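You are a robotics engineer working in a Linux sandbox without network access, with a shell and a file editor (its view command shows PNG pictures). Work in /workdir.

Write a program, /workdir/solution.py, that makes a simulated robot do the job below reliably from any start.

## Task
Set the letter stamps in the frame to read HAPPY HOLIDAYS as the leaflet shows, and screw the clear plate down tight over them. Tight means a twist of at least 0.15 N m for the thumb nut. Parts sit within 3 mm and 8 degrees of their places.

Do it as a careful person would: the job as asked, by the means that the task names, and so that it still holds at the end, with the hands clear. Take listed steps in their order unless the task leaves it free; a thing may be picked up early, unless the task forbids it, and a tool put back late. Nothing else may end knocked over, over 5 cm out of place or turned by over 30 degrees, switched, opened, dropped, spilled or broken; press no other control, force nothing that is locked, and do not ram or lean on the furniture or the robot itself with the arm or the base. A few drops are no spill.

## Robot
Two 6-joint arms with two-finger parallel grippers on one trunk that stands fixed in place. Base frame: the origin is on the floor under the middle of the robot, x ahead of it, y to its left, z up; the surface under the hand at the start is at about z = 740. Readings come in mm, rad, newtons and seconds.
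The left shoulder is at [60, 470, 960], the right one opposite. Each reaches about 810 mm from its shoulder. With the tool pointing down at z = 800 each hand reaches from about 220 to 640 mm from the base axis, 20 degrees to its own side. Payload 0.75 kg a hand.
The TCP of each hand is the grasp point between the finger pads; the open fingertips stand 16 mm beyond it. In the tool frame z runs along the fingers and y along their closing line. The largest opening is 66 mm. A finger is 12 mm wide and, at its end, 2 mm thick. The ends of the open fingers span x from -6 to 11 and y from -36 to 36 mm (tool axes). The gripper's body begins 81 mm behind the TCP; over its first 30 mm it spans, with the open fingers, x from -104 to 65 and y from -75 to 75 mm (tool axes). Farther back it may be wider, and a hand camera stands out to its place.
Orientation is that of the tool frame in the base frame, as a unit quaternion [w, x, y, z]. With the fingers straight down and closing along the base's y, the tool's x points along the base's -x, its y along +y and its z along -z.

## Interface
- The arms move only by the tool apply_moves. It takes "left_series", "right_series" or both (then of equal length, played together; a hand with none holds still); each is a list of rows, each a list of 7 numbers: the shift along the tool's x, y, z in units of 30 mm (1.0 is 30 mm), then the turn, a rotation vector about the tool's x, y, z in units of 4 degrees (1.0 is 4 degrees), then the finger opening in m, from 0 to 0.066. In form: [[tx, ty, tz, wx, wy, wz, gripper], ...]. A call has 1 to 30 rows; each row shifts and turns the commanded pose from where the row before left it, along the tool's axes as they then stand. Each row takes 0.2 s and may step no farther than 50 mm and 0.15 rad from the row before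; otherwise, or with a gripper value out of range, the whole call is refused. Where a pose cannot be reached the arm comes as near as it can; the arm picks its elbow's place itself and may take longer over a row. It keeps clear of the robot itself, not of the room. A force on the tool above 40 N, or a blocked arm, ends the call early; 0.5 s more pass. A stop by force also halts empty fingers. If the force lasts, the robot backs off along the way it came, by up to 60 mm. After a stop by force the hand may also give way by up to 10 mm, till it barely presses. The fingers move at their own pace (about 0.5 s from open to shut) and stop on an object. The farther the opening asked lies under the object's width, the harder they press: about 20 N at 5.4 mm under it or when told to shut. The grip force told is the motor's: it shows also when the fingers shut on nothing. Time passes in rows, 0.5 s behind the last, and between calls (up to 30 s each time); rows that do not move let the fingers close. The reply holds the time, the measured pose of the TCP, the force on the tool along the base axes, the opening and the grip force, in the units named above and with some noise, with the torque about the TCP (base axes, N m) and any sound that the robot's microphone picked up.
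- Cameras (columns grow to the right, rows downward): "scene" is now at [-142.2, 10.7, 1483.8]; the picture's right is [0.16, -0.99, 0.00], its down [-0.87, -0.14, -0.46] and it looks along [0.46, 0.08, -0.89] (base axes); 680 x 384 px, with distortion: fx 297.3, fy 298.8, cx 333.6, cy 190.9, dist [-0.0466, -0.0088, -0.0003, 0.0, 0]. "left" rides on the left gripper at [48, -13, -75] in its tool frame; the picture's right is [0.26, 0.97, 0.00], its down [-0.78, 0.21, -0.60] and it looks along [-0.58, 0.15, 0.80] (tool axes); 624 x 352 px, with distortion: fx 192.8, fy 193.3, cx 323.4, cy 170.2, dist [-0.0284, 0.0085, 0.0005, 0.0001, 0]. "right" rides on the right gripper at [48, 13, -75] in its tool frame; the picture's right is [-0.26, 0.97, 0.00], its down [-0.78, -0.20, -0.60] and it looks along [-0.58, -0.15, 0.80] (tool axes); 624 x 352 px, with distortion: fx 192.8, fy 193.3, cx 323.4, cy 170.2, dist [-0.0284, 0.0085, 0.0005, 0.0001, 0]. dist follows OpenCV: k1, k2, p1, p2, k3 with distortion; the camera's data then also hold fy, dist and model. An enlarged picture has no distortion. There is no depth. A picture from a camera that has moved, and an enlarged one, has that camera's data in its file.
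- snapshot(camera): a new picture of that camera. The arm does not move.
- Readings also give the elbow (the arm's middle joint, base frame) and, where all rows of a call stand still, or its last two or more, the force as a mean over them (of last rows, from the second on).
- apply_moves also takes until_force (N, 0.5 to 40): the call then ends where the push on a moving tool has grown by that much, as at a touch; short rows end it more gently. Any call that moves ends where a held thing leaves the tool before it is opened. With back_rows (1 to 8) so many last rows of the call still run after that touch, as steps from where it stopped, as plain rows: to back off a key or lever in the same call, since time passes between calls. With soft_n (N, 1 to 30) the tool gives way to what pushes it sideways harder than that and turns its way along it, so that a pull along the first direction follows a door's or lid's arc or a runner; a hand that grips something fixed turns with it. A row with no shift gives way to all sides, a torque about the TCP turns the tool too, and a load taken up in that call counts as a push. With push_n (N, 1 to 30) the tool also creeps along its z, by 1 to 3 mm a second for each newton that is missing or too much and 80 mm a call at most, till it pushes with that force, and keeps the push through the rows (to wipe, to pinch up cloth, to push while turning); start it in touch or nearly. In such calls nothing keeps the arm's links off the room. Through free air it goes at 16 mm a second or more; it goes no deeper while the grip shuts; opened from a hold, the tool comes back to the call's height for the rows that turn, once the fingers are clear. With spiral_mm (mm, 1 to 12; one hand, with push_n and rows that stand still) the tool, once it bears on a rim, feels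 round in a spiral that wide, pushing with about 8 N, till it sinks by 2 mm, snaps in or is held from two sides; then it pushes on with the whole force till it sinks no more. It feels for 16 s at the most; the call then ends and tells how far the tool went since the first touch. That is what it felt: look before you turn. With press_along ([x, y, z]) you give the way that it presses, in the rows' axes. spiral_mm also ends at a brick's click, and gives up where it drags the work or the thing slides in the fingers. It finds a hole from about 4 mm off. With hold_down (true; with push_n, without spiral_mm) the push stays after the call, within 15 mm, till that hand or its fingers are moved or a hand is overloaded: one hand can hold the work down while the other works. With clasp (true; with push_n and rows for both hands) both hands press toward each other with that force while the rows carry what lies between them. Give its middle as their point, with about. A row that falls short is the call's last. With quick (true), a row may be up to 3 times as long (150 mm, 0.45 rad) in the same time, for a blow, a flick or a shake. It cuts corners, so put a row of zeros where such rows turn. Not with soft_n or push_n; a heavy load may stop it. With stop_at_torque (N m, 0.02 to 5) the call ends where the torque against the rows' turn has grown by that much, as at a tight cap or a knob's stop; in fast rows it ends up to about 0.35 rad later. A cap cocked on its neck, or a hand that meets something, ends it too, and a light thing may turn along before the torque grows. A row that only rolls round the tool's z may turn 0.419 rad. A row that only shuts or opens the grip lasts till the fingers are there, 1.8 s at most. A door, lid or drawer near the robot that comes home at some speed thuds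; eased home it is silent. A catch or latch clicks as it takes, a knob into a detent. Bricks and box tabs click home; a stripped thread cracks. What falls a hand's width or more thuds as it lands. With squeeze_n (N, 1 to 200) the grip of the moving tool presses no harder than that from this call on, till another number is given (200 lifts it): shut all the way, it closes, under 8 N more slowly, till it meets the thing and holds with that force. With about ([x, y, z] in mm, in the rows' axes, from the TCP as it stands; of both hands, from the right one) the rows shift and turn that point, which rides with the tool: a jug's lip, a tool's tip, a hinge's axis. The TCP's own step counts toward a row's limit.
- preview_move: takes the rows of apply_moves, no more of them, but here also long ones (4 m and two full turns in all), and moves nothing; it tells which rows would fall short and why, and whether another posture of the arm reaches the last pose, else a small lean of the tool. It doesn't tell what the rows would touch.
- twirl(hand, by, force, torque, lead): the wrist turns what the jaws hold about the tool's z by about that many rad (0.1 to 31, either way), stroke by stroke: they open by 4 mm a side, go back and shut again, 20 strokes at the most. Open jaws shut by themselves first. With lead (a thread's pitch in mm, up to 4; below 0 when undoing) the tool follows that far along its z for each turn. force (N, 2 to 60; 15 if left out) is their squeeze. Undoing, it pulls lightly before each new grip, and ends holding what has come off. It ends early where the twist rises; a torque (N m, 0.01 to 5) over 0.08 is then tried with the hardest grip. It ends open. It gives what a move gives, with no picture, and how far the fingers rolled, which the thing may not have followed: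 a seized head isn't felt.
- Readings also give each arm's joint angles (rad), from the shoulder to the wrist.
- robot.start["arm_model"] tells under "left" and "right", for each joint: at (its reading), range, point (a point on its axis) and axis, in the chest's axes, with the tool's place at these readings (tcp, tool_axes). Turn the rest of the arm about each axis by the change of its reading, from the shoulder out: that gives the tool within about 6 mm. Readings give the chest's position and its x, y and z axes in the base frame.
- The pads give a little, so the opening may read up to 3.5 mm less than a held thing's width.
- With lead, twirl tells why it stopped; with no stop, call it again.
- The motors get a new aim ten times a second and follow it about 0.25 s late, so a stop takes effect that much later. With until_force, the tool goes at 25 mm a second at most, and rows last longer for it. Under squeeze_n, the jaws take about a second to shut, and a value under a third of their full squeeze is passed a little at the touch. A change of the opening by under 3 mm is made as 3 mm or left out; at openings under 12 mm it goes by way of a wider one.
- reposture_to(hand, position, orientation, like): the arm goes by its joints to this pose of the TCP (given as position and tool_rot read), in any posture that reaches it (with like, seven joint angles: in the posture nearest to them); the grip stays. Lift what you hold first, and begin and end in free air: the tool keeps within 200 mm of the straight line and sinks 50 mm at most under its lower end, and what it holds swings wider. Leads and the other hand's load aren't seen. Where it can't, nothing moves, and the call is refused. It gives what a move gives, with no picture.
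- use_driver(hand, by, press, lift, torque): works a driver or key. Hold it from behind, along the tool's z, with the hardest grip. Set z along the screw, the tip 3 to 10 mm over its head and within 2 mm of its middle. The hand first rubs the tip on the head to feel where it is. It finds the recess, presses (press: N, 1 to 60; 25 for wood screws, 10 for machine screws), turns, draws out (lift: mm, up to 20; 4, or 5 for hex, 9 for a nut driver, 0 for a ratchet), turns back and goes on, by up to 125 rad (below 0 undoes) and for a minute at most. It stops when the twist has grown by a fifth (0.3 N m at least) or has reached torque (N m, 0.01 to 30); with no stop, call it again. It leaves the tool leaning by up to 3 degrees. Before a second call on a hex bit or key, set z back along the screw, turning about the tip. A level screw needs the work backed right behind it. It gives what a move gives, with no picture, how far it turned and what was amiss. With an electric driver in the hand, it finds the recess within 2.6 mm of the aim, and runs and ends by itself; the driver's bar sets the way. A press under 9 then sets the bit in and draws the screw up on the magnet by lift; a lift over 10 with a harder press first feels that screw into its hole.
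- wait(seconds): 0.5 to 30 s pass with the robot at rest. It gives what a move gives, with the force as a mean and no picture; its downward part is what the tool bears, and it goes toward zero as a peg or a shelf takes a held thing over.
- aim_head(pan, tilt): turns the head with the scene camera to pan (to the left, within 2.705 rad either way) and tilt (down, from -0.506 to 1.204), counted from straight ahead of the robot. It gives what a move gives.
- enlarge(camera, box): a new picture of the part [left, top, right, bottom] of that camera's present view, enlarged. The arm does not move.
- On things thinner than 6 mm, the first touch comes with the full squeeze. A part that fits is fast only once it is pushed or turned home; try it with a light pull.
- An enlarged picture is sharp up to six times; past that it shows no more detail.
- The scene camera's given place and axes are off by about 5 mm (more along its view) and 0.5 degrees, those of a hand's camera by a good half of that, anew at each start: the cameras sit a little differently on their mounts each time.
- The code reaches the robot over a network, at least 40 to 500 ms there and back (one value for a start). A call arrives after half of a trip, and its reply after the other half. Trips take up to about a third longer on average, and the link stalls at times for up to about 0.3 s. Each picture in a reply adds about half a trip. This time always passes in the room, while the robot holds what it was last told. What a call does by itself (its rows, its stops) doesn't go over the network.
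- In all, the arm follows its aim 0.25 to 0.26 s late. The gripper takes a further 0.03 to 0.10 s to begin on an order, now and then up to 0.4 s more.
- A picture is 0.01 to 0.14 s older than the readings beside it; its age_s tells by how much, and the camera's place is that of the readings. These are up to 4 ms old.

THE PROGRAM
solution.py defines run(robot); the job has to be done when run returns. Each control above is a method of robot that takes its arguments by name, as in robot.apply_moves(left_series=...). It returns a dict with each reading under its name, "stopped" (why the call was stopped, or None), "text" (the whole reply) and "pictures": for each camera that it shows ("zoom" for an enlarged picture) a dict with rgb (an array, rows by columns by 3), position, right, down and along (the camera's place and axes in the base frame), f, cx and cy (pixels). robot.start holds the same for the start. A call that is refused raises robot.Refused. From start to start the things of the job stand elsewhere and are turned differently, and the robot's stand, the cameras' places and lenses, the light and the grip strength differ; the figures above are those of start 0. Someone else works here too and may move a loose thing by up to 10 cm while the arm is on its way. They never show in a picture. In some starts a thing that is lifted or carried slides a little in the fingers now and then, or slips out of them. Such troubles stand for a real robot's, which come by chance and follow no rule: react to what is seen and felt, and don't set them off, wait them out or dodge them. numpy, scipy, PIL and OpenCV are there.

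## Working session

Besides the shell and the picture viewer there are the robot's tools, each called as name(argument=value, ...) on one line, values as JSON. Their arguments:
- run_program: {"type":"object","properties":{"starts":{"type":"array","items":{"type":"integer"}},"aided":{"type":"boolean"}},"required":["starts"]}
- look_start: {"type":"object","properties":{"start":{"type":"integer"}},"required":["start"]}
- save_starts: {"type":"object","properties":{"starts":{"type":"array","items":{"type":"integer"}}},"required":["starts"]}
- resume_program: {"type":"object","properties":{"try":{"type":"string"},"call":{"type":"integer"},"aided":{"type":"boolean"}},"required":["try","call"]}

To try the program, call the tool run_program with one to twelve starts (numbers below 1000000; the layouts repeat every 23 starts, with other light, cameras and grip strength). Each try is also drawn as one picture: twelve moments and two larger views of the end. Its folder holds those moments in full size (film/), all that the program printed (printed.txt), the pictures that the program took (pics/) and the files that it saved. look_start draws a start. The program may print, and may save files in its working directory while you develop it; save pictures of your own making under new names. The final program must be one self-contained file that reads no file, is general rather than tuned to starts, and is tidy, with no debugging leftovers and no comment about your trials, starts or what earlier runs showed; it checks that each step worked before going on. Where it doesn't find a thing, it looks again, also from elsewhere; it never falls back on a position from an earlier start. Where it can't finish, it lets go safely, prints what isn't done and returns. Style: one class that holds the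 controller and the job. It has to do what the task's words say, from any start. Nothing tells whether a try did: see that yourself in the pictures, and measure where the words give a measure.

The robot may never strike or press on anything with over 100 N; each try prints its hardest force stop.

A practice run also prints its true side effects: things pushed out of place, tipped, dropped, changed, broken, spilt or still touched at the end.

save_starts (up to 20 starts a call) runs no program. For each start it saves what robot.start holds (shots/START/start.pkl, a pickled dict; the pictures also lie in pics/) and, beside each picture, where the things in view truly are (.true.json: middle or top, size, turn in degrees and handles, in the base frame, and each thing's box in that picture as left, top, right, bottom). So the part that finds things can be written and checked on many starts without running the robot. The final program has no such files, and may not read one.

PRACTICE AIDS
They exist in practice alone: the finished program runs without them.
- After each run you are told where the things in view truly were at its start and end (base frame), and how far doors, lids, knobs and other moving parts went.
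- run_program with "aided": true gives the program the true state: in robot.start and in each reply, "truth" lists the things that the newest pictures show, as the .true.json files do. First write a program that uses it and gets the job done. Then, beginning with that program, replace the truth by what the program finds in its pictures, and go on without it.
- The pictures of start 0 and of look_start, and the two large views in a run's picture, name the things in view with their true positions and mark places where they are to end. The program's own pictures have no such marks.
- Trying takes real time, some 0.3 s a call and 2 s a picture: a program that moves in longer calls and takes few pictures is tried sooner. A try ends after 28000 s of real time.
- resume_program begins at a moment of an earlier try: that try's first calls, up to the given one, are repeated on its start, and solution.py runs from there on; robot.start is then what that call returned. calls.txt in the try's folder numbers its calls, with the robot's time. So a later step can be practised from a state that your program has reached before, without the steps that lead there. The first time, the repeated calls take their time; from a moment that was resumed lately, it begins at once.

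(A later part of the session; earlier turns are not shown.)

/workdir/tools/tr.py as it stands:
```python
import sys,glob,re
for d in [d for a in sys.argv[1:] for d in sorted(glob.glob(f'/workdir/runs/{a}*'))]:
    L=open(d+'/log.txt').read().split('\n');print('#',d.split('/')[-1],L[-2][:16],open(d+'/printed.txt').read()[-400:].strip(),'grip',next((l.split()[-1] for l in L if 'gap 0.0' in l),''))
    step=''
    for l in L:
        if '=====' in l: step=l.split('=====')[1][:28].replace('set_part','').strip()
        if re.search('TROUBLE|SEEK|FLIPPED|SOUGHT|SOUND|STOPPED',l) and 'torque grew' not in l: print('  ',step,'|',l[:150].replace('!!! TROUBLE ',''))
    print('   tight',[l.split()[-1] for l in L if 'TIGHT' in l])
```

run_program(starts=[81,82,83,84,85,86,88,89,90,91,92,93], aided=false)

```text
start 81: the program ran to its end; ended at 1392 s after 789 calls; force stops 0; side effects: none; picture: runs/035_start81/film.png
truly, at the start (base frame, mm): stamp frame middle [528.0, 21.0, 764.0], turned -90.0 degrees; red letter stamp middle [309.0, 123.0, 755.0], turned -147.0 degrees; red letter stamp middle [600.0, 304.0, 764.0], turned -90.0 degrees; blue letter stamp middle [600.0, 256.0, 764.0], turned -90.0 degrees; green letter stamp middle [392.0, 365.0, 755.0], turned 53.0 degrees; green letter stamp middle [656.0, 439.0, 755.0], turned -84.0 degrees; yellow letter stamp middle [550.0, 304.0, 764.0], turned -90.0 degrees; purple letter stamp middle [550.0, 256.0, 764.0], turned -90.0 degrees; orange letter stamp middle [622.0, 80.0, 755.0], turned -166.0 degrees; pink letter stamp middle [403.0, 118.0, 755.0], turned -103.0 degrees; pink letter stamp middle [500.0, 304.0, 764.0], turned -90.0 degrees; teal letter stamp middle [500.0, 256.0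, 764.0], turned -90.0 degrees; brown letter stamp middle [675.0, 339.0, 755.0], turned -52.0 degrees; brown letter stamp middle [449.0, -101.0, 755.0], turned 66.0 degrees; clear keeper plate middle [609.0, -286.0, 774.0], turned -93.0 degrees; thumb nut middle [504.0, -353.0, 755.0], turned -58.0 degrees
truly, at the end (base frame, mm): stamp frame middle [340.0, 39.0, 764.0], turned -87.0 degrees; red letter stamp middle [322.0, 7.0, 757.0], turned -87.0 degrees; red letter stamp middle [359.0, 61.0, 757.0], turned -87.0 degrees; blue letter stamp middle [321.0, 28.0, 757.0], turned -87.0 degrees; green letter stamp middle [358.0, 82.0, 757.0], turned -87.0 degrees; green letter stamp middle [316.0, 112.0, 757.0], turned -87.0 degrees; yellow letter stamp middle [320.0, 49.0, 757.0], turned 93.0 degrees; purple letter stamp middle [319.0, 70.0, 757.0], turned -87.0 degrees; orange letter stamp middle [318.0, 91.0, 757.0], turned 93.0 degrees; pink letter stamp middle [360.0, 40.0, 757.0], turned -87.0 degrees; teal letter stamp middle [324.0, -35.0, 757.0], turned -87.0 degrees; brown letter stamp middle [323.0, -14.0, 757.0], turned -87.0 degrees; clear keeper plate middle [340.0, 38.0, 786.0], turned -87.0 degrees; thumb nut middle [346.0, -61.0, 784.0], turned 114.0 degrees; thumb nut middle [335.0, 139.0, 784.0], turned 86.0 degrees
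Done. Twist on the nuts: 0.24 N m, 0.24 N m

start 82: the program ran to its end; ended at 1300 s after 693 calls; force stops 0; side effects: none; picture: runs/035_start82/film.png
truly, at the start (base frame, mm): stamp frame middle [524.0, 13.0, 764.0], turned 8.0 degrees; red letter stamp middle [504.0, 447.0, 755.0], turned -99.0 degrees; red letter stamp middle [600.0, 304.0, 764.0], turned -90.0 degrees; blue letter stamp middle [600.0, 256.0, 764.0], turned -90.0 degrees; green letter stamp middle [637.0, 154.0, 755.0], turned 176.0 degrees; green letter stamp middle [432.0, 125.0, 755.0], turned 41.0 degrees; yellow letter stamp middle [550.0, 304.0, 764.0], turned -90.0 degrees; purple letter stamp middle [550.0, 256.0, 764.0], turned -90.0 degrees; orange letter stamp middle [350.0, 121.0, 755.0], turned 1.0 degrees; pink letter stamp middle [383.0, 260.0, 755.0], turned -173.0 degrees; pink letter stamp middle [500.0, 304.0, 764.0], turned -90.0 degrees; teal letter stamp middle [500.0, 256.0, 764.0], turned -90.0 degrees; brown letter stamp middle [432.0, 174.0, 755.0], turned -12.0 degrees; brown letter stamp middle [583.0, -83.0, 755.0], turned 76.0 degrees; clear keeper plate middle [564.0, -243.0, 774.0], turned -90.0 degrees; thumb nut middle [446.0, -391.0, 747.0], turned -44.0 degrees
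truly, at the end (base frame, mm): stamp frame middle [346.0, 57.0, 764.0], turned -81.0 degrees; red letter stamp middle [504.0, 447.0, 755.0], turned -99.0 degrees; red letter stamp middle [363.0, 81.0, 757.0], turned -80.0 degrees; blue letter stamp middle [284.0, 350.0, 749.0], turned -75.0 degrees; green letter stamp middle [315.0, 126.0, 757.0], turned -81.0 degrees; green letter stamp middle [359.0, 101.0, 757.0], turned -80.0 degrees; yellow letter stamp middle [325.0, 64.0, 757.0], turned 100.0 degrees; purple letter stamp middle [322.0, 85.0, 757.0], turned -80.0 degrees; orange letter stamp middle [318.0, 106.0, 757.0], turned -81.0 degrees; pink letter stamp middle [370.0, 40.0, 757.0], turned -80.0 degrees; pink letter stamp middle [366.0, 60.0, 757.0], turned -80.0 degrees; teal letter stamp middle [502.0, 255.0, 764.0], turned -90.0 degrees; brown letter stamp middle [373.0, 19.0, 757.0], turned -80.0 degrees; brown letter stamp middle [583.0, -83.0, 755.0], turned 76.0 degrees; clear keeper plate middle [564.0, -243.0, 774.0], turned -90.0 degrees; thumb nut middle [446.0, -391.0, 747.0], turned -44.0 degrees
Stopped, as it has turned in the fingers. Not done: stamp D, stamp A, stamp Y, stamp S, clear plate, thumb nut, thumb nut.

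start 83: the program ran to its end; ended at 1361 s after 697 calls; force stops 0; side effects: none; picture: runs/035_start83/film.png
truly, at the start (base frame, mm): stamp frame middle [578.0, 108.0, 764.0], turned -152.0 degrees; red letter stamp middle [410.0, 366.0, 755.0], turned -20.0 degrees; red letter stamp middle [650.0, 404.0, 764.0], turned -90.0 degrees; blue letter stamp middle [650.0, 356.0, 764.0], turned -90.0 degrees; green letter stamp middle [499.0, 545.0, 755.0], turned -107.0 degrees; green letter stamp middle [480.0, 373.0, 749.0], turned 114.0 degrees; yellow letter stamp middle [600.0, 404.0, 764.0], turned -90.0 degrees; purple letter stamp middle [600.0, 356.0, 764.0], turned -90.0 degrees; orange letter stamp middle [538.0, 514.0, 755.0], turned -54.0 degrees; pink letter stamp middle [712.0, 255.0, 755.0], turned -103.0 degrees; pink letter stamp middle [550.0, 404.0, 764.0], turned -90.0 degrees; teal letter stamp middle [550.0, 356.0, 764.0], turned -90.0 degrees; brown letter stamp middle [559.0, 241.0, 755.0], turned -82.0 degrees; brown letter stamp middle [406.0, -82.0, 755.0], turned -37.0 degrees; clear keeper plate middle [607.0, -135.0, 774.0], turned -87.0 degrees; thumb nut middle [441.0, -263.0, 747.0], turned 37.0 degrees
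truly, at the end (base frame, mm): stamp frame middle [326.0, 51.0, 764.0], turned -102.0 degrees; red letter stamp middle [349.0, 68.0, 757.0], turned -102.0 degrees; red letter stamp middle [300.0, 25.0, 757.0], turned -102.0 degrees; blue letter stamp middle [304.0, 45.0, 757.0], turned -102.0 degrees; green letter stamp middle [354.0, 88.0, 757.0], turned 78.0 degrees; green letter stamp middle [321.0, 127.0, 757.0], turned -102.0 degrees; yellow letter stamp middle [308.0, 66.0, 757.0], turned 78.0 degrees; purple letter stamp middle [312.0, 86.0, 757.0], turned -102.0 degrees; orange letter stamp middle [317.0, 107.0, 757.0], turned 78.0 degrees; pink letter stamp middle [341.0, 27.0, 757.0], turned -102.0 degrees; pink letter stamp middle [345.0, 47.0, 757.0], turned -102.0 degrees; teal letter stamp middle [291.0, -17.0, 757.0], turned -102.0 degrees; brown letter stamp middle [336.0, 6.0, 757.0], turned -102.0 degrees; brown letter stamp middle [295.0, 4.0, 757.0], turned -102.0 degrees; clear keeper plate middle [325.0, 50.0, 786.0], turned -102.0 degrees; thumb nut middle [346.0, 149.0, 784.0], turned -4.0 degrees
Done. Twist on the nuts: 0.23 N m, 0.29 N m

start 84: the program ran to its end; ended at 1464 s after 797 calls; force stops 0; side effects: none; picture: runs/035_start84/film.png
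truly, at the start (base frame, mm): stamp frame middle [572.0, -92.0, 764.0], turned -86.0 degrees; red letter stamp middle [326.0, 17.0, 755.0], turned -171.0 degrees; red letter stamp middle [600.0, 204.0, 764.0], turned -90.0 degrees; blue letter stamp middle [600.0, 156.0, 764.0], turned -90.0 degrees; green letter stamp middle [658.0, -239.0, 755.0], turned 41.0 degrees; green letter stamp middle [391.0, 289.0, 755.0], turned -101.0 degrees; yellow letter stamp middle [550.0, 204.0, 764.0], turned -90.0 degrees; purple letter stamp middle [550.0, 156.0, 764.0], turned -90.0 degrees; orange letter stamp middle [403.0, 248.0, 755.0], turned -114.0 degrees; pink letter stamp middle [456.0, 304.0, 755.0], turned -55.0 degrees; pink letter stamp middle [500.0, 204.0, 764.0], turned -90.0 degrees; teal letter stamp middle [500.0, 156.0, 764.0], turned -90.0 degrees; brown letter stamp middle [671.0, 184.0, 755.0], turned -90.0 degrees; brown letter stamp middle [398.0, -190.0, 755.0], turned 28.0 degrees; clear keeper plate middle [552.0, -338.0, 774.0], turned -90.0 degrees; thumb nut middle [459.0, -67.0, 747.0], turned -58.0 degrees
truly, at the end (base frame, mm): stamp frame middle [337.0, 47.0, 764.0], turned -92.0 degrees; red letter stamp middle [315.0, 16.0, 757.0], turned -92.0 degrees; blue letter stamp middle [316.0, 37.0, 757.0], turned -92.0 degrees; green letter stamp middle [320.0, 121.0, 757.0], turned -93.0 degrees; green letter stamp middle [358.0, 88.0, 757.0], turned -92.0 degrees; yellow letter stamp middle [317.0, 58.0, 757.0], turned -92.0 degrees; purple letter stamp middle [318.0, 79.0, 757.0], turned -92.0 degrees; orange letter stamp middle [319.0, 100.0, 757.0], turned -92.0 degrees; pink letter stamp middle [356.0, 25.0, 757.0], turned -92.0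 degrees; pink letter stamp middle [356.0, 46.0, 757.0], turned -92.0 degrees; teal letter stamp middle [314.0, -26.0, 757.0], turned -92.0 degrees; brown letter stamp middle [315.0, -5.0, 757.0], turned -92.0 degrees; brown letter stamp middle [355.0, 4.0, 757.0], turned -93.0 degrees; clear keeper plate middle [337.0, 47.0, 786.0], turned 88.0 degrees; thumb nut middle [341.0, 147.0, 784.0], turned -116.0 degrees; thumb nut middle [333.0, -53.0, 784.0], turned 66.0 degrees
Done. Twist on the nuts: 0.25 N m, 0.24 N m

start 85: the program ran to its end; ended at 1373 s after 732 calls; force stops 0; side effects: none; picture: runs/035_start85/film.png
truly, at the start (base frame, mm): stamp frame middle [495.0, -28.0, 764.0], turned 180.0 degrees; red letter stamp middle [683.0, 353.0, 755.0], turned 142.0 degrees; red letter stamp middle [600.0, 204.0, 764.0], turned -90.0 degrees; blue letter stamp middle [600.0, 156.0, 764.0], turned -90.0 degrees; green letter stamp middle [402.0, 249.0, 755.0], turned -141.0 degrees; green letter stamp middle [662.0, 222.0, 755.0], turned 48.0 degrees; yellow letter stamp middle [550.0, 204.0, 764.0], turned -90.0 degrees; purple letter stamp middle [550.0, 156.0, 764.0], turned -90.0 degrees; orange letter stamp middle [482.0, -181.0, 755.0], turned 161.0 degrees; pink letter stamp middle [345.0, 23.0, 755.0], turned -173.0 degrees; pink letter stamp middle [500.0, 204.0, 764.0], turned -90.0 degrees; teal letter stamp middle [500.0, 156.0, 764.0], turned -90.0 degrees; brown letter stamp middle [419.0, 85.0, 755.0], turned 131.0 degrees; brown letter stamp middle [497.0, -323.0, 763.0], turned 48.0 degrees; clear keeper plate middle [580.0, -340.0, 774.0], turned -90.0 degrees; thumb nut middle [531.0, -156.0, 747.0], turned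 -54.0 degrees
truly, at the end (base frame, mm): stamp frame middle [329.0, 34.0, 764.0], turned 97.0 degrees; red letter stamp middle [312.0, 11.0, 757.0], turned 97.0 degrees; red letter stamp middle [345.0, 67.0, 757.0], turned 97.0 degrees; blue letter stamp middle [348.0, 46.0, 757.0], turned 97.0 degrees; green letter stamp middle [315.0, -10.0, 757.0], turned 97.0 degrees; green letter stamp middle [358.0, -37.0, 757.0], turned 97.0 degrees; yellow letter stamp middle [351.0, 26.0, 757.0], turned -83.0 degrees; purple letter stamp middle [353.0, 5.0, 757.0], turned 97.0 degrees; orange letter stamp middle [356.0, -16.0, 757.0], turned -83.0 degrees; pink letter stamp middle [307.0, 52.0, 757.0], turned 97.0 degrees; pink letter stamp middle [310.0, 31.0, 757.0], turned 97.0 degrees; teal letter stamp middle [340.0, 109.0, 757.0], turned 97.0 degrees; brown letter stamp middle [304.0, 73.0, 757.0], turned 97.0 degrees; brown letter stamp middle [343.0, 88.0, 757.0], turned 97.0 degrees; clear keeper plate middle [330.0, 34.0, 786.0], turned 97.0 degrees; thumb nut middle [317.0, 133.0, 784.0], turned -103.0 degrees
Done. Twist on the nuts: 0.26 N m, 0.23 N m

start 86: the program ran to its end; ended at 1418 s after 657 calls; force stops 0; side effects: none; picture: runs/035_start86/film.png
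truly, at the start (base frame, mm): stamp frame middle [504.0, 30.0, 764.0], turned 20.0 degrees; red letter stamp middle [425.0, 373.0, 755.0], turned 44.0 degrees; red letter stamp middle [600.0, 354.0, 764.0], turned -90.0 degrees; blue letter stamp middle [600.0, 306.0, 764.0], turned -90.0 degrees; green letter stamp middle [770.0, 348.0, 755.0], turned -114.0 degrees; green letter stamp middle [601.0, 192.0, 755.0], turned 30.0 degrees; yellow letter stamp middle [550.0, 354.0, 764.0], turned -90.0 degrees; purple letter stamp middle [550.0, 306.0, 764.0], turned -90.0 degrees; orange letter stamp middle [461.0, 512.0, 755.0], turned 160.0 degrees; pink letter stamp middle [423.0, 239.0, 755.0], turned 171.0 degrees; pink letter stamp middle [500.0, 354.0, 764.0], turned -90.0 degrees; teal letter stamp middle [500.0, 306.0, 764.0], turned -90.0 degrees; brown letter stamp middle [514.0, 180.0, 755.0], turned 48.0 degrees; brown letter stamp middle [681.0, -204.0, 755.0], turned -20.0 degrees; clear keeper plate middle [565.0, -225.0, 774.0], turned -90.0 degrees; thumb nut middle [467.0, -305.0, 755.0], turned -179.0 degrees
truly, at the end (base frame, mm): stamp frame middle [339.0, 26.0, 764.0], turned 82.0 degrees; red letter stamp middle [364.0, 54.0, 757.0], turned 81.0 degrees; red letter stamp middle [316.0, 8.0, 757.0], turned 82.0 degrees; blue letter stamp middle [360.0, 33.0, 757.0], turned 81.0 degrees; green letter stamp middle [348.0, -50.0, 757.0], turned 82.0 degrees; green letter stamp middle [313.0, -13.0, 757.0], turned 82.0 degrees; yellow letter stamp middle [357.0, 13.0, 757.0], turned -98.0 degrees; purple letter stamp middle [354.0, -8.0, 757.0], turned 81.0 degrees; orange letter stamp middle [351.0, -29.0, 757.0], turned 81.0 degrees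; pink letter stamp middle [322.0, 50.0, 757.0], turned 82.0 degrees; pink letter stamp middle [319.0, 29.0, 757.0], turned 82.0 degrees; teal letter stamp middle [370.0, 96.0, 757.0], turned 82.0 degrees; brown letter stamp middle [326.0, 71.0, 757.0], turned 81.0 degrees; brown letter stamp middle [367.0, 75.0, 757.0], turned 82.0 degrees; clear keeper plate middle [340.0, 26.0, 786.0], turned 82.0 degrees; thumb nut middle [325.0, -73.0, 784.0], turned 78.0 degrees
Done. Twist on the nuts: 0.23 N m, 0.23 N m

start 88: the program crashed; ended at 588 s after 299 calls; force stops 0; side effects: none; picture: runs/035_start88/film.png
truly, at the start (base frame, mm): stamp frame middle [490.0, 84.0, 764.0], turned -9.0 degrees; red letter stamp middle [705.0, 380.0, 755.0], turned 124.0 degrees; red letter stamp middle [600.0, 354.0, 764.0], turned -90.0 degrees; blue letter stamp middle [600.0, 306.0, 764.0], turned -90.0 degrees; green letter stamp middle [651.0, 181.0, 755.0], turned -166.0 degrees; green letter stamp middle [658.0, 344.0, 755.0], turned -171.0 degrees; yellow letter stamp middle [550.0, 354.0, 764.0], turned -90.0 degrees; purple letter stamp middle [550.0, 306.0, 764.0], turned -90.0 degrees; orange letter stamp middle [435.0, 516.0, 755.0], turned -126.0 degrees; pink letter stamp middle [442.0, 212.0, 755.0], turned -14.0 degrees; pink letter stamp middle [500.0, 354.0, 764.0], turned -90.0 degrees; teal letter stamp middle [500.0, 306.0, 764.0], turned -90.0 degrees; brown letter stamp middle [306.0, 281.0, 755.0], turned -145.0 degrees; brown letter stamp middle [404.0, -90.0, 755.0], turned -161.0 degrees; clear keeper plate middle [555.0, -228.0, 774.0], turned -85.0 degrees; thumb nut middle [342.0, -43.0, 747.0], turned -84.0 degrees
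truly, at the end (base frame, mm): stamp frame middle [334.0, 44.0, 764.0], turned 86.0 degrees; red letter stamp middle [705.0, 380.0, 755.0], turned 124.0 degrees; red letter stamp middle [313.0, 24.0, 757.0], turned 86.0 degrees; blue letter stamp middle [600.0, 306.0, 764.0], turned -90.0 degrees; green letter stamp middle [350.0, -31.0, 757.0], turned 86.0 degrees; green letter stamp middle [311.0, 3.0, 757.0], turned 86.0 degrees; yellow letter stamp middle [549.0, 354.0, 764.0], turned -90.0 degrees; purple letter stamp middle [550.0, 306.0, 764.0], turned -90.0 degrees; orange letter stamp middle [399.0, 598.0, 749.0], turned 107.0 degrees; pink letter stamp middle [316.0, 66.0, 757.0], turned 87.0 degrees; pink letter stamp middle [315.0, 45.0, 757.0], turned 86.0 degrees; teal letter stamp middle [500.0, 306.0, 764.0], turned -90.0 degrees; brown letter stamp middle [318.0, 87.0, 757.0], turned 87.0 degrees; brown letter stamp middle [404.0, -90.0, 755.0], turned -161.0 degrees; clear keeper plate middle [555.0, -228.0, 774.0], turned -85.0 degrees; thumb nut middle [304.0, -280.0, 747.0], turned -90.0 degrees
Traceback (most recent call last):
  File "solution.py", line 5, in run
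    S.do_job()
    ~~~~~~~~^^
  File "/workdir/dev/job.py", line 1634, in do_job
    self.attempt(self.set_part, *stamp)
    ~~~~~~~~~~~~^^^^^^^^^^^^^^^^^^^^^^^
  File "/workdir/dev/wrap.py", line 92, in attempt
    try: return super().attempt(step,*a)
                ~~~~~~~~~~~~~~~^^^^^^^^^
  File "/workdir/dev/job.py", line 1613, in attempt
    return step(*arguments)
  File "/workdir/dev/job.py", line 1502, in set_part
    part = self.choose(parts, goals)
  File "/workdir/dev/job.py", line 1389, in choose
    and norm(part.pose[:3, 3] - spot) < 70 + part.model.radius and self.plan(part, self.aside_poses(part, spot))]
                                                                   ~~~~~~~~~^^^^^^^^^^^^^^^^^^^^^^^^^^^^^^^^^^^^
  File "/workdir/dev/wrap.py", line 64, in plan
    t=time.time();p=super().plan(thing,goals);T=p and (p.pose@inv(p.arm.grip) if p.arm.held else p.pose)
                    ~~~~~~~~~~~~^^^^^^^^^^^^^
  File "/workdir/dev/job.py", line 1188, in plan
    onward = (costs + values[:, None]).min(1) + prices
             ~~~~~~~~~~~~~~~~~~~~~~~~~~~~~^^^
ValueError: zero-size array to reduction operation minimum which has no identity

start 89: the program ran to its end; ended at 1546 s after 732 calls; force stops 0; side effects: none; picture: runs/035_start89/film.png
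truly, at the start (base frame, mm): stamp frame middle [492.0, 52.0, 764.0], turned -179.0 degrees; red letter stamp middle [526.0, 534.0, 755.0], turned -157.0 degrees; red letter stamp middle [600.0, 354.0, 764.0], turned -90.0 degrees; blue letter stamp middle [600.0, 306.0, 764.0], turned -90.0 degrees; green letter stamp middle [675.0, 404.0, 755.0], turned -35.0 degrees; green letter stamp middle [485.0, 462.0, 749.0], turned 96.0 degrees; yellow letter stamp middle [550.0, 354.0, 764.0], turned -90.0 degrees; purple letter stamp middle [550.0, 306.0, 764.0], turned -90.0 degrees; orange letter stamp middle [443.0, 154.0, 755.0], turned -131.0 degrees; pink letter stamp middle [432.0, 318.0, 755.0], turned -82.0 degrees; pink letter stamp middle [500.0, 354.0, 764.0], turned -90.0 degrees; teal letter stamp middle [500.0, 306.0, 764.0], turned -90.0 degrees; brown letter stamp middle [595.0, 190.0, 755.0], turned -165.0 degrees; brown letter stamp middle [571.0, 130.0, 755.0], turned 63.0 degrees; clear keeper plate middle [622.0, -145.0, 774.0], turned -89.0 degrees; thumb nut middle [567.0, -358.0, 747.0], turned -140.0 degrees
truly, at the end (base frame, mm): stamp frame middle [319.0, 54.0, 764.0], turned -96.0 degrees; red letter stamp middle [296.0, 24.0, 757.0], turned -96.0 degrees; red letter stamp middle [341.0, 73.0, 757.0], turned -95.0 degrees; blue letter stamp middle [298.0, 45.0, 757.0], turned -95.0 degrees; green letter stamp middle [343.0, 94.0, 757.0], turned -96.0 degrees; green letter stamp middle [306.0, 129.0, 757.0], turned -95.0 degrees; yellow letter stamp middle [300.0, 66.0, 757.0], turned 84.0 degrees; purple letter stamp middle [302.0, 87.0, 757.0], turned -95.0 degrees; orange letter stamp middle [304.0, 108.0, 757.0], turned 85.0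 degrees; pink letter stamp middle [337.0, 31.0, 757.0], turned -95.0 degrees; pink letter stamp middle [339.0, 52.0, 757.0], turned -95.0 degrees; teal letter stamp middle [292.0, -17.0, 757.0], turned -95.0 degrees; brown letter stamp middle [335.0, 10.0, 757.0], turned -95.0 degrees; brown letter stamp middle [294.0, 4.0, 757.0], turned -96.0 degrees; clear keeper plate middle [319.0, 53.0, 786.0], turned -95.0 degrees; thumb nut middle [309.0, -45.0, 784.0], turned -11.0 degrees
Done. Twist on the nuts: 0.24 N m, 0.25 N m

start 90: the program ran to its end; ended at 1553 s after 732 calls; force stops 0; side effects: none; picture: runs/035_start90/film.png
truly, at the start (base frame, mm): stamp frame middle [501.0, 28.0, 764.0], turned -14.0 degrees; red letter stamp middle [435.0, 158.0, 755.0], turned -117.0 degrees; red letter stamp middle [600.0, 304.0, 764.0], turned -90.0 degrees; blue letter stamp middle [600.0, 256.0, 764.0], turned -90.0 degrees; green letter stamp middle [646.0, -87.0, 755.0], turned -138.0 degrees; green letter stamp middle [443.0, 258.0, 755.0], turned -40.0 degrees; yellow letter stamp middle [550.0, 304.0, 764.0], turned -90.0 degrees; purple letter stamp middle [550.0, 256.0, 764.0], turned -90.0 degrees; orange letter stamp middle [547.0, 135.0, 755.0], turned -18.0 degrees; pink letter stamp middle [705.0, 410.0, 755.0], turned 16.0 degrees; pink letter stamp middle [500.0, 304.0, 764.0], turned -90.0 degrees; teal letter stamp middle [500.0, 256.0, 764.0], turned -90.0 degrees; brown letter stamp middle [722.0, 281.0, 755.0], turned -40.0 degrees; brown letter stamp middle [724.0, -296.0, 755.0], turned -149.0 degrees; clear keeper plate middle [580.0, -240.0, 774.0], turned -90.0 degrees; thumb nut middle [424.0, -306.0,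 747.0], turned -4.0 degrees
truly, at the end (base frame, mm): stamp frame middle [353.0, 38.0, 764.0], turned -82.0 degrees; red letter stamp middle [337.0, 4.0, 757.0], turned -82.0 degrees; blue letter stamp middle [334.0, 25.0, 757.0], turned -82.0 degrees; green letter stamp middle [323.0, 108.0, 757.0], turned -82.0 degrees; green letter stamp middle [367.0, 82.0, 757.0], turned -82.0 degrees; yellow letter stamp middle [332.0, 45.0, 757.0], turned 98.0 degrees; purple letter stamp middle [329.0, 66.0, 757.0], turned -82.0 degrees; orange letter stamp middle [326.0, 87.0, 757.0], turned -82.0 degrees; pink letter stamp middle [375.0, 20.0, 757.0], turned -82.0 degrees; pink letter stamp middle [373.0, 41.0, 757.0], turned -82.0 degrees; teal letter stamp middle [344.0, -38.0, 757.0], turned -82.0 degrees; brown letter stamp middle [340.0, -17.0, 757.0], turned -83.0 degrees; brown letter stamp middle [379.0, -1.0, 757.0], turned -82.0 degrees; clear keeper plate middle [353.0, 37.0, 786.0], turned -82.0 degrees; thumb nut middle [367.0, -61.0, 784.0], turned -53.0 degrees; thumb nut middle [339.0, 137.0, 784.0], turned -115.0 degrees
Done. Twist on the nuts: 0.23 N m, 0.26 N m

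start 91: the program ran to its end; ended at 1358 s after 706 calls; force stops 0; side effects: none; picture: runs/035_start91/film.png
truly, at the start (base frame, mm): stamp frame middle [523.0, 28.0, 764.0], turned -27.0 degrees; red letter stamp middle [347.0, 225.0, 755.0], turned 110.0 degrees; red letter stamp middle [600.0, 304.0, 764.0], turned -90.0 degrees; blue letter stamp middle [600.0, 256.0, 764.0], turned -90.0 degrees; green letter stamp middle [755.0, 253.0, 755.0], turned 100.0 degrees; green letter stamp middle [380.0, 319.0, 755.0], turned 43.0 degrees; yellow letter stamp middle [550.0, 304.0, 764.0], turned -90.0 degrees; purple letter stamp middle [550.0, 256.0, 764.0], turned -90.0 degrees; orange letter stamp middle [681.0, 242.0, 755.0], turned 45.0 degrees; pink letter stamp middle [280.0, 350.0, 755.0], turned 119.0 degrees; pink letter stamp middle [500.0, 304.0, 764.0], turned -90.0 degrees; teal letter stamp middle [500.0, 256.0, 764.0], turned -90.0 degrees; brown letter stamp middle [637.0, 418.0, 755.0], turned 136.0 degrees; brown letter stamp middle [422.0, -226.0, 755.0], turned 7.0 degrees; clear keeper plate middle [588.0, -231.0, 774.0], turned -103.0 degrees; thumb nut middle [399.0, -166.0, 747.0], turned 97.0 degrees
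truly, at the end (base frame, mm): stamp frame middle [331.0, 42.0, 764.0], turned -84.0 degrees; red letter stamp middle [314.0, 9.0, 757.0], turned -84.0 degrees; red letter stamp middle [349.0, 65.0, 757.0], turned -84.0 degrees; blue letter stamp middle [312.0, 30.0, 757.0], turned -84.0 degrees; green letter stamp middle [304.0, 113.0, 757.0], turned -84.0 degrees; green letter stamp middle [347.0, 86.0, 757.0], turned -84.0 degrees; yellow letter stamp middle [310.0, 50.0, 757.0], turned 96.0 degrees; purple letter stamp middle [308.0, 71.0, 757.0], turned -84.0 degrees; orange letter stamp middle [306.0, 92.0, 757.0], turned -84.0 degrees; pink letter stamp middle [353.0, 23.0, 757.0], turned -84.0 degrees; pink letter stamp middle [351.0, 44.0, 757.0], turned -85.0 degrees; teal letter stamp middle [318.0, -33.0, 757.0], turned -83.0 degrees; brown letter stamp middle [316.0, -12.0, 757.0], turned -84.0 degrees; clear keeper plate middle [331.0, 42.0, 786.0], turned -84.0 degrees; thumb nut middle [341.0, -57.0, 784.0], turned -150.0 degrees; thumb nut middle [321.0, 142.0, 784.0], turned 148.0 degrees
Done. Twist on the nuts: 0.25 N m, 0.24 N m

start 92: the program ran to its end; ended at 1471 s after 685 calls; force stops 0; side effects: none; picture: runs/035_start92/film.png
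truly, at the start (base frame, mm): stamp frame middle [495.0, -1.0, 764.0], turned 164.0 degrees; red letter stamp middle [661.0, 150.0, 755.0], turned 31.0 degrees; red letter stamp middle [600.0, 304.0, 764.0], turned -90.0 degrees; blue letter stamp middle [600.0, 256.0, 764.0], turned -90.0 degrees; green letter stamp middle [386.0, 215.0, 755.0], turned -171.0 degrees; green letter stamp middle [679.0, 273.0, 755.0], turned 100.0 degrees; yellow letter stamp middle [550.0, 304.0, 764.0], turned -90.0 degrees; purple letter stamp middle [550.0, 256.0, 764.0], turned -90.0 degrees; orange letter stamp middle [668.0, 379.0, 755.0], turned -149.0 degrees; pink letter stamp middle [432.0, 238.0, 755.0], turned -82.0 degrees; pink letter stamp middle [500.0, 304.0, 764.0], turned -90.0 degrees; teal letter stamp middle [500.0, 256.0, 764.0], turned -90.0 degrees; brown letter stamp middle [438.0, 325.0, 755.0], turned -163.0 degrees; brown letter stamp middle [271.0, -247.0, 755.0], turned 67.0 degrees; clear keeper plate middle [562.0, -254.0, 774.0], turned -89.0 degrees; thumb nut middle [374.0, -160.0, 747.0], turned 15.0 degrees
truly, at the end (base frame, mm): stamp frame middle [328.0, 40.0, 764.0], turned 98.0 degrees; red letter stamp middle [344.0, 73.0, 757.0], turned 98.0 degrees; red letter stamp middle [311.0, 16.0, 757.0], turned 98.0 degrees; blue letter stamp middle [347.0, 53.0, 757.0], turned 98.0 degrees; green letter stamp middle [314.0, -4.0, 757.0], turned 98.0 degrees; green letter stamp middle [358.0, -31.0, 757.0], turned 98.0 degrees; yellow letter stamp middle [350.0, 32.0, 757.0], turned -82.0 degrees; purple letter stamp middle [352.0, 11.0, 757.0], turned 98.0 degrees; orange letter stamp middle [355.0, -10.0, 757.0], turned 98.0 degrees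; pink letter stamp middle [309.0, 37.0, 757.0], turned 97.0 degrees; pink letter stamp middle [306.0, 58.0, 757.0], turned 98.0 degrees; teal letter stamp middle [339.0, 115.0, 757.0], turned 97.0 degrees; brown letter stamp middle [303.0, 79.0, 757.0], turned 98.0 degrees; brown letter stamp middle [341.0, 94.0, 757.0], turned 98.0 degrees; clear keeper plate middle [329.0, 40.0, 786.0], turned 98.0 degrees; thumb nut middle [341.0, -60.0, 784.0], turned 136.0 degrees
Done. Twist on the nuts: 0.23 N m, 0.23 N m

start 93: the program ran to its end; ended at 1442 s after 720 calls; force stops 0; side effects: none; picture: runs/035_start93/film.png
truly, at the start (base frame, mm): stamp frame middle [506.0, 11.0, 764.0], turned 132.0 degrees; red letter stamp middle [465.0, 165.0, 755.0], turned 127.0 degrees; red letter stamp middle [600.0, 304.0, 764.0], turned -90.0 degrees; blue letter stamp middle [600.0, 256.0, 764.0], turned -90.0 degrees; green letter stamp middle [444.0, 431.0, 755.0], turned 150.0 degrees; green letter stamp middle [596.0, 420.0, 755.0], turned 40.0 degrees; yellow letter stamp middle [550.0, 304.0, 764.0], turned -90.0 degrees; purple letter stamp middle [550.0, 256.0, 764.0], turned -90.0 degrees; orange letter stamp middle [380.0, 398.0, 755.0], turned 115.0 degrees; pink letter stamp middle [402.0, 289.0, 755.0], turned -180.0 degrees; pink letter stamp middle [500.0, 304.0, 764.0], turned -90.0 degrees; teal letter stamp middle [500.0, 256.0, 764.0], turned -90.0 degrees; brown letter stamp middle [676.0, 250.0, 755.0], turned -1.0 degrees; brown letter stamp middle [723.0, -216.0, 755.0], turned -98.0 degrees; clear keeper plate middle [586.0, -244.0, 774.0], turned -89.0 degrees; thumb nut middle [350.0, -114.0, 747.0], turned -137.0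 degrees
truly, at the end (base frame, mm): stamp frame middle [338.0, 42.0, 764.0], turned 97.0 degrees; red letter stamp middle [354.0, 76.0, 757.0], turned 97.0 degrees; red letter stamp middle [321.0, 19.0, 757.0], turned 97.0 degrees; blue letter stamp middle [356.0, 55.0, 757.0], turned 96.0 degrees; green letter stamp middle [367.0, -28.0, 757.0], turned 96.0 degrees; green letter stamp middle [324.0, -2.0, 757.0], turned 97.0 degrees; yellow letter stamp middle [359.0, 34.0, 757.0], turned -83.0 degrees; purple letter stamp middle [361.0, 13.0, 757.0], turned 97.0 degrees; orange letter stamp middle [365.0, -7.0, 757.0], turned 97.0 degrees; pink letter stamp middle [316.0, 60.0, 757.0], turned 97.0 degrees; pink letter stamp middle [318.0, 40.0, 757.0], turned 97.0 degrees; teal letter stamp middle [348.0, 117.0, 757.0], turned 97.0 degrees; brown letter stamp middle [313.0, 81.0, 757.0], turned 97.0 degrees; brown letter stamp middle [351.0, 97.0, 757.0], turned 97.0 degrees; clear keeper plate middle [338.0, 43.0, 786.0], turned 97.0 degrees; thumb nut middle [350.0, -57.0, 784.0], turned -90.0 degrees
Done. Twist on the nuts: 0.23 N m, 0.23 N m
```

```bash
cd /workdir && python3 tools/tr.py 035 2>&1 | tail -80
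```

```text
# 035_start81 [786 1381s]  SEA Done. Twist on the nuts: 0.24 N m, 0.24 N m grip 30.8
   stamp P (21.0, 20. | [247 446s] it is not where it was
   stamp L (-31.5, -2 | [404 726s] it does not go down
   clear plate (0, 0, | [563 954s] it does not go down
   tight ['0.24', '0.24']
# 035_start82 [689 1287s]   ga Stopped, as it has turned in the fingers. Not done: stamp D, stamp A, stamp Y, stamp S, clear plate, thumb nut, thumb nut. grip 21.6
   haul_frame 12 | [89 197s] it is not where it was
   stamp D (10.5, -20 | [350 667s] it has turned in the fingers
   stamp D (10.5, -20 | [371 703s] it has turned in the fingers
   stamp D (10.5, -20 | [392 740s] it has turned in the fingers
   stamp D (10.5, -20 | [414 778s] it has turned in the fingers
   stamp D (10.5, -20 | [425 796s] it is not where it was
   stamp D (10.5, -20 | [465 870s] it has turned in the fingers
   stamp D (10.5, -20 | [487 909s] it has turned in the fingers
   stamp D (10.5, -20 | [508 945s] it has turned in the fingers
   stamp D (10.5, -20 | [529 981s] it has turned in the fingers
   stamp D (10.5, -20 | [550 1018s] it has turned in the fingers
   stamp D (10.5, -20 | [616 1160s] it has turned in the fingers
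   stamp D (10.5, -20 | [637 1196s] it has turned in the fingers
   stamp D (10.5, -20 | [658 1231s] it has turned in the fingers
   stamp D (10.5, -20 | [681 1270s] it has turned in the fingers
   tight []
# 035_start83 [694 1349s]  SEA Done. Twist on the nuts: 0.23 N m, 0.29 N m grip 33.0
   screw_on (100.0, 0, 32) | [612 1166s]   FLIPPED [316.5, -45.3, 791.7] y49.1 t179.0
   screw_on (100.0, 0, 32) | [612 1166s] it does not sit right
   tight ['0.23', '0.29']
# 035_start84 [794 1452s]  SEA Done. Twist on the nuts: 0.25 N m, 0.24 N m grip 33.1
   stamp P (0.0, 20.0 | [271 535s] it does not go down
   stamp I (-10.5, -2 | [440 824s] it does not go down
   stamp D (10.5, -20 | [456 847s] the fingers are held up
   stamp D (10.5, -20 | [478 879s] it does not go down
   tight ['0.25', '0.24']
# 035_start85 [729 1362s]  SEA Done. Twist on the nuts: 0.26 N m, 0.23 N m grip 33.3
   tight ['0.26', '0.23']
# 035_start86 [654 1406s]  SEA Done. Twist on the nuts: 0.23 N m, 0.23 N m grip 31.3
   tight ['0.23', '0.23']
# 035_start88 [299 586s]  plan n
    onward = (costs + values[:, None]).min(1) + prices
             ~~~~~~~~~~~~~~~~~~~~~~~~~~~~~^^^
    return umr_minimum(a, axis, None, out, keepdims, initial, where)
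ValueError: zero-size array to reduction operation minimum which has no identity grip 21.1
   stamp O (-52.5, -2 | [288 574s] it is not where it was
   tight []
# 035_start89 [729 1532s]  SEA Done. Twist on the nuts: 0.24 N m, 0.25 N m grip 20.9
   stamp P (0.0, 20.0 | [194 421s] it does not go down
   tight ['0.24', '0.25']
# 035_start90 [729 1540s]  SEA Done. Twist on the nuts: 0.23 N m, 0.26 N m grip 32.8
   stamp P (21.0, 20. | [216 462s] it does not go down
   stamp L (-31.5, -2 | [333 697s] it does not go down
   stamp Y (52.5, -20 | [442 901s] it does not go down
   stamp Y (52.5, -20 | [446 906s] it has turned in the fingers
   tight ['0.23', '0.26']
# 035_start91 [703 1346s]  SEA Done. Twist on the nuts: 0.25 N m, 0.24 N m grip 32.9
   tight ['0.25', '0.24']
# 035_start92 [682 1458s]  SEA Done. Twist on the nuts: 0.23 N m, 0.23 N m grip 32.9
   tight ['0.23', '0.23']
# 035_start93 [717 1430s]  SEA Done. Twist on the nuts: 0.23 N m, 0.23 N m grip 28.7
   tight ['0.23', '0.23']
```

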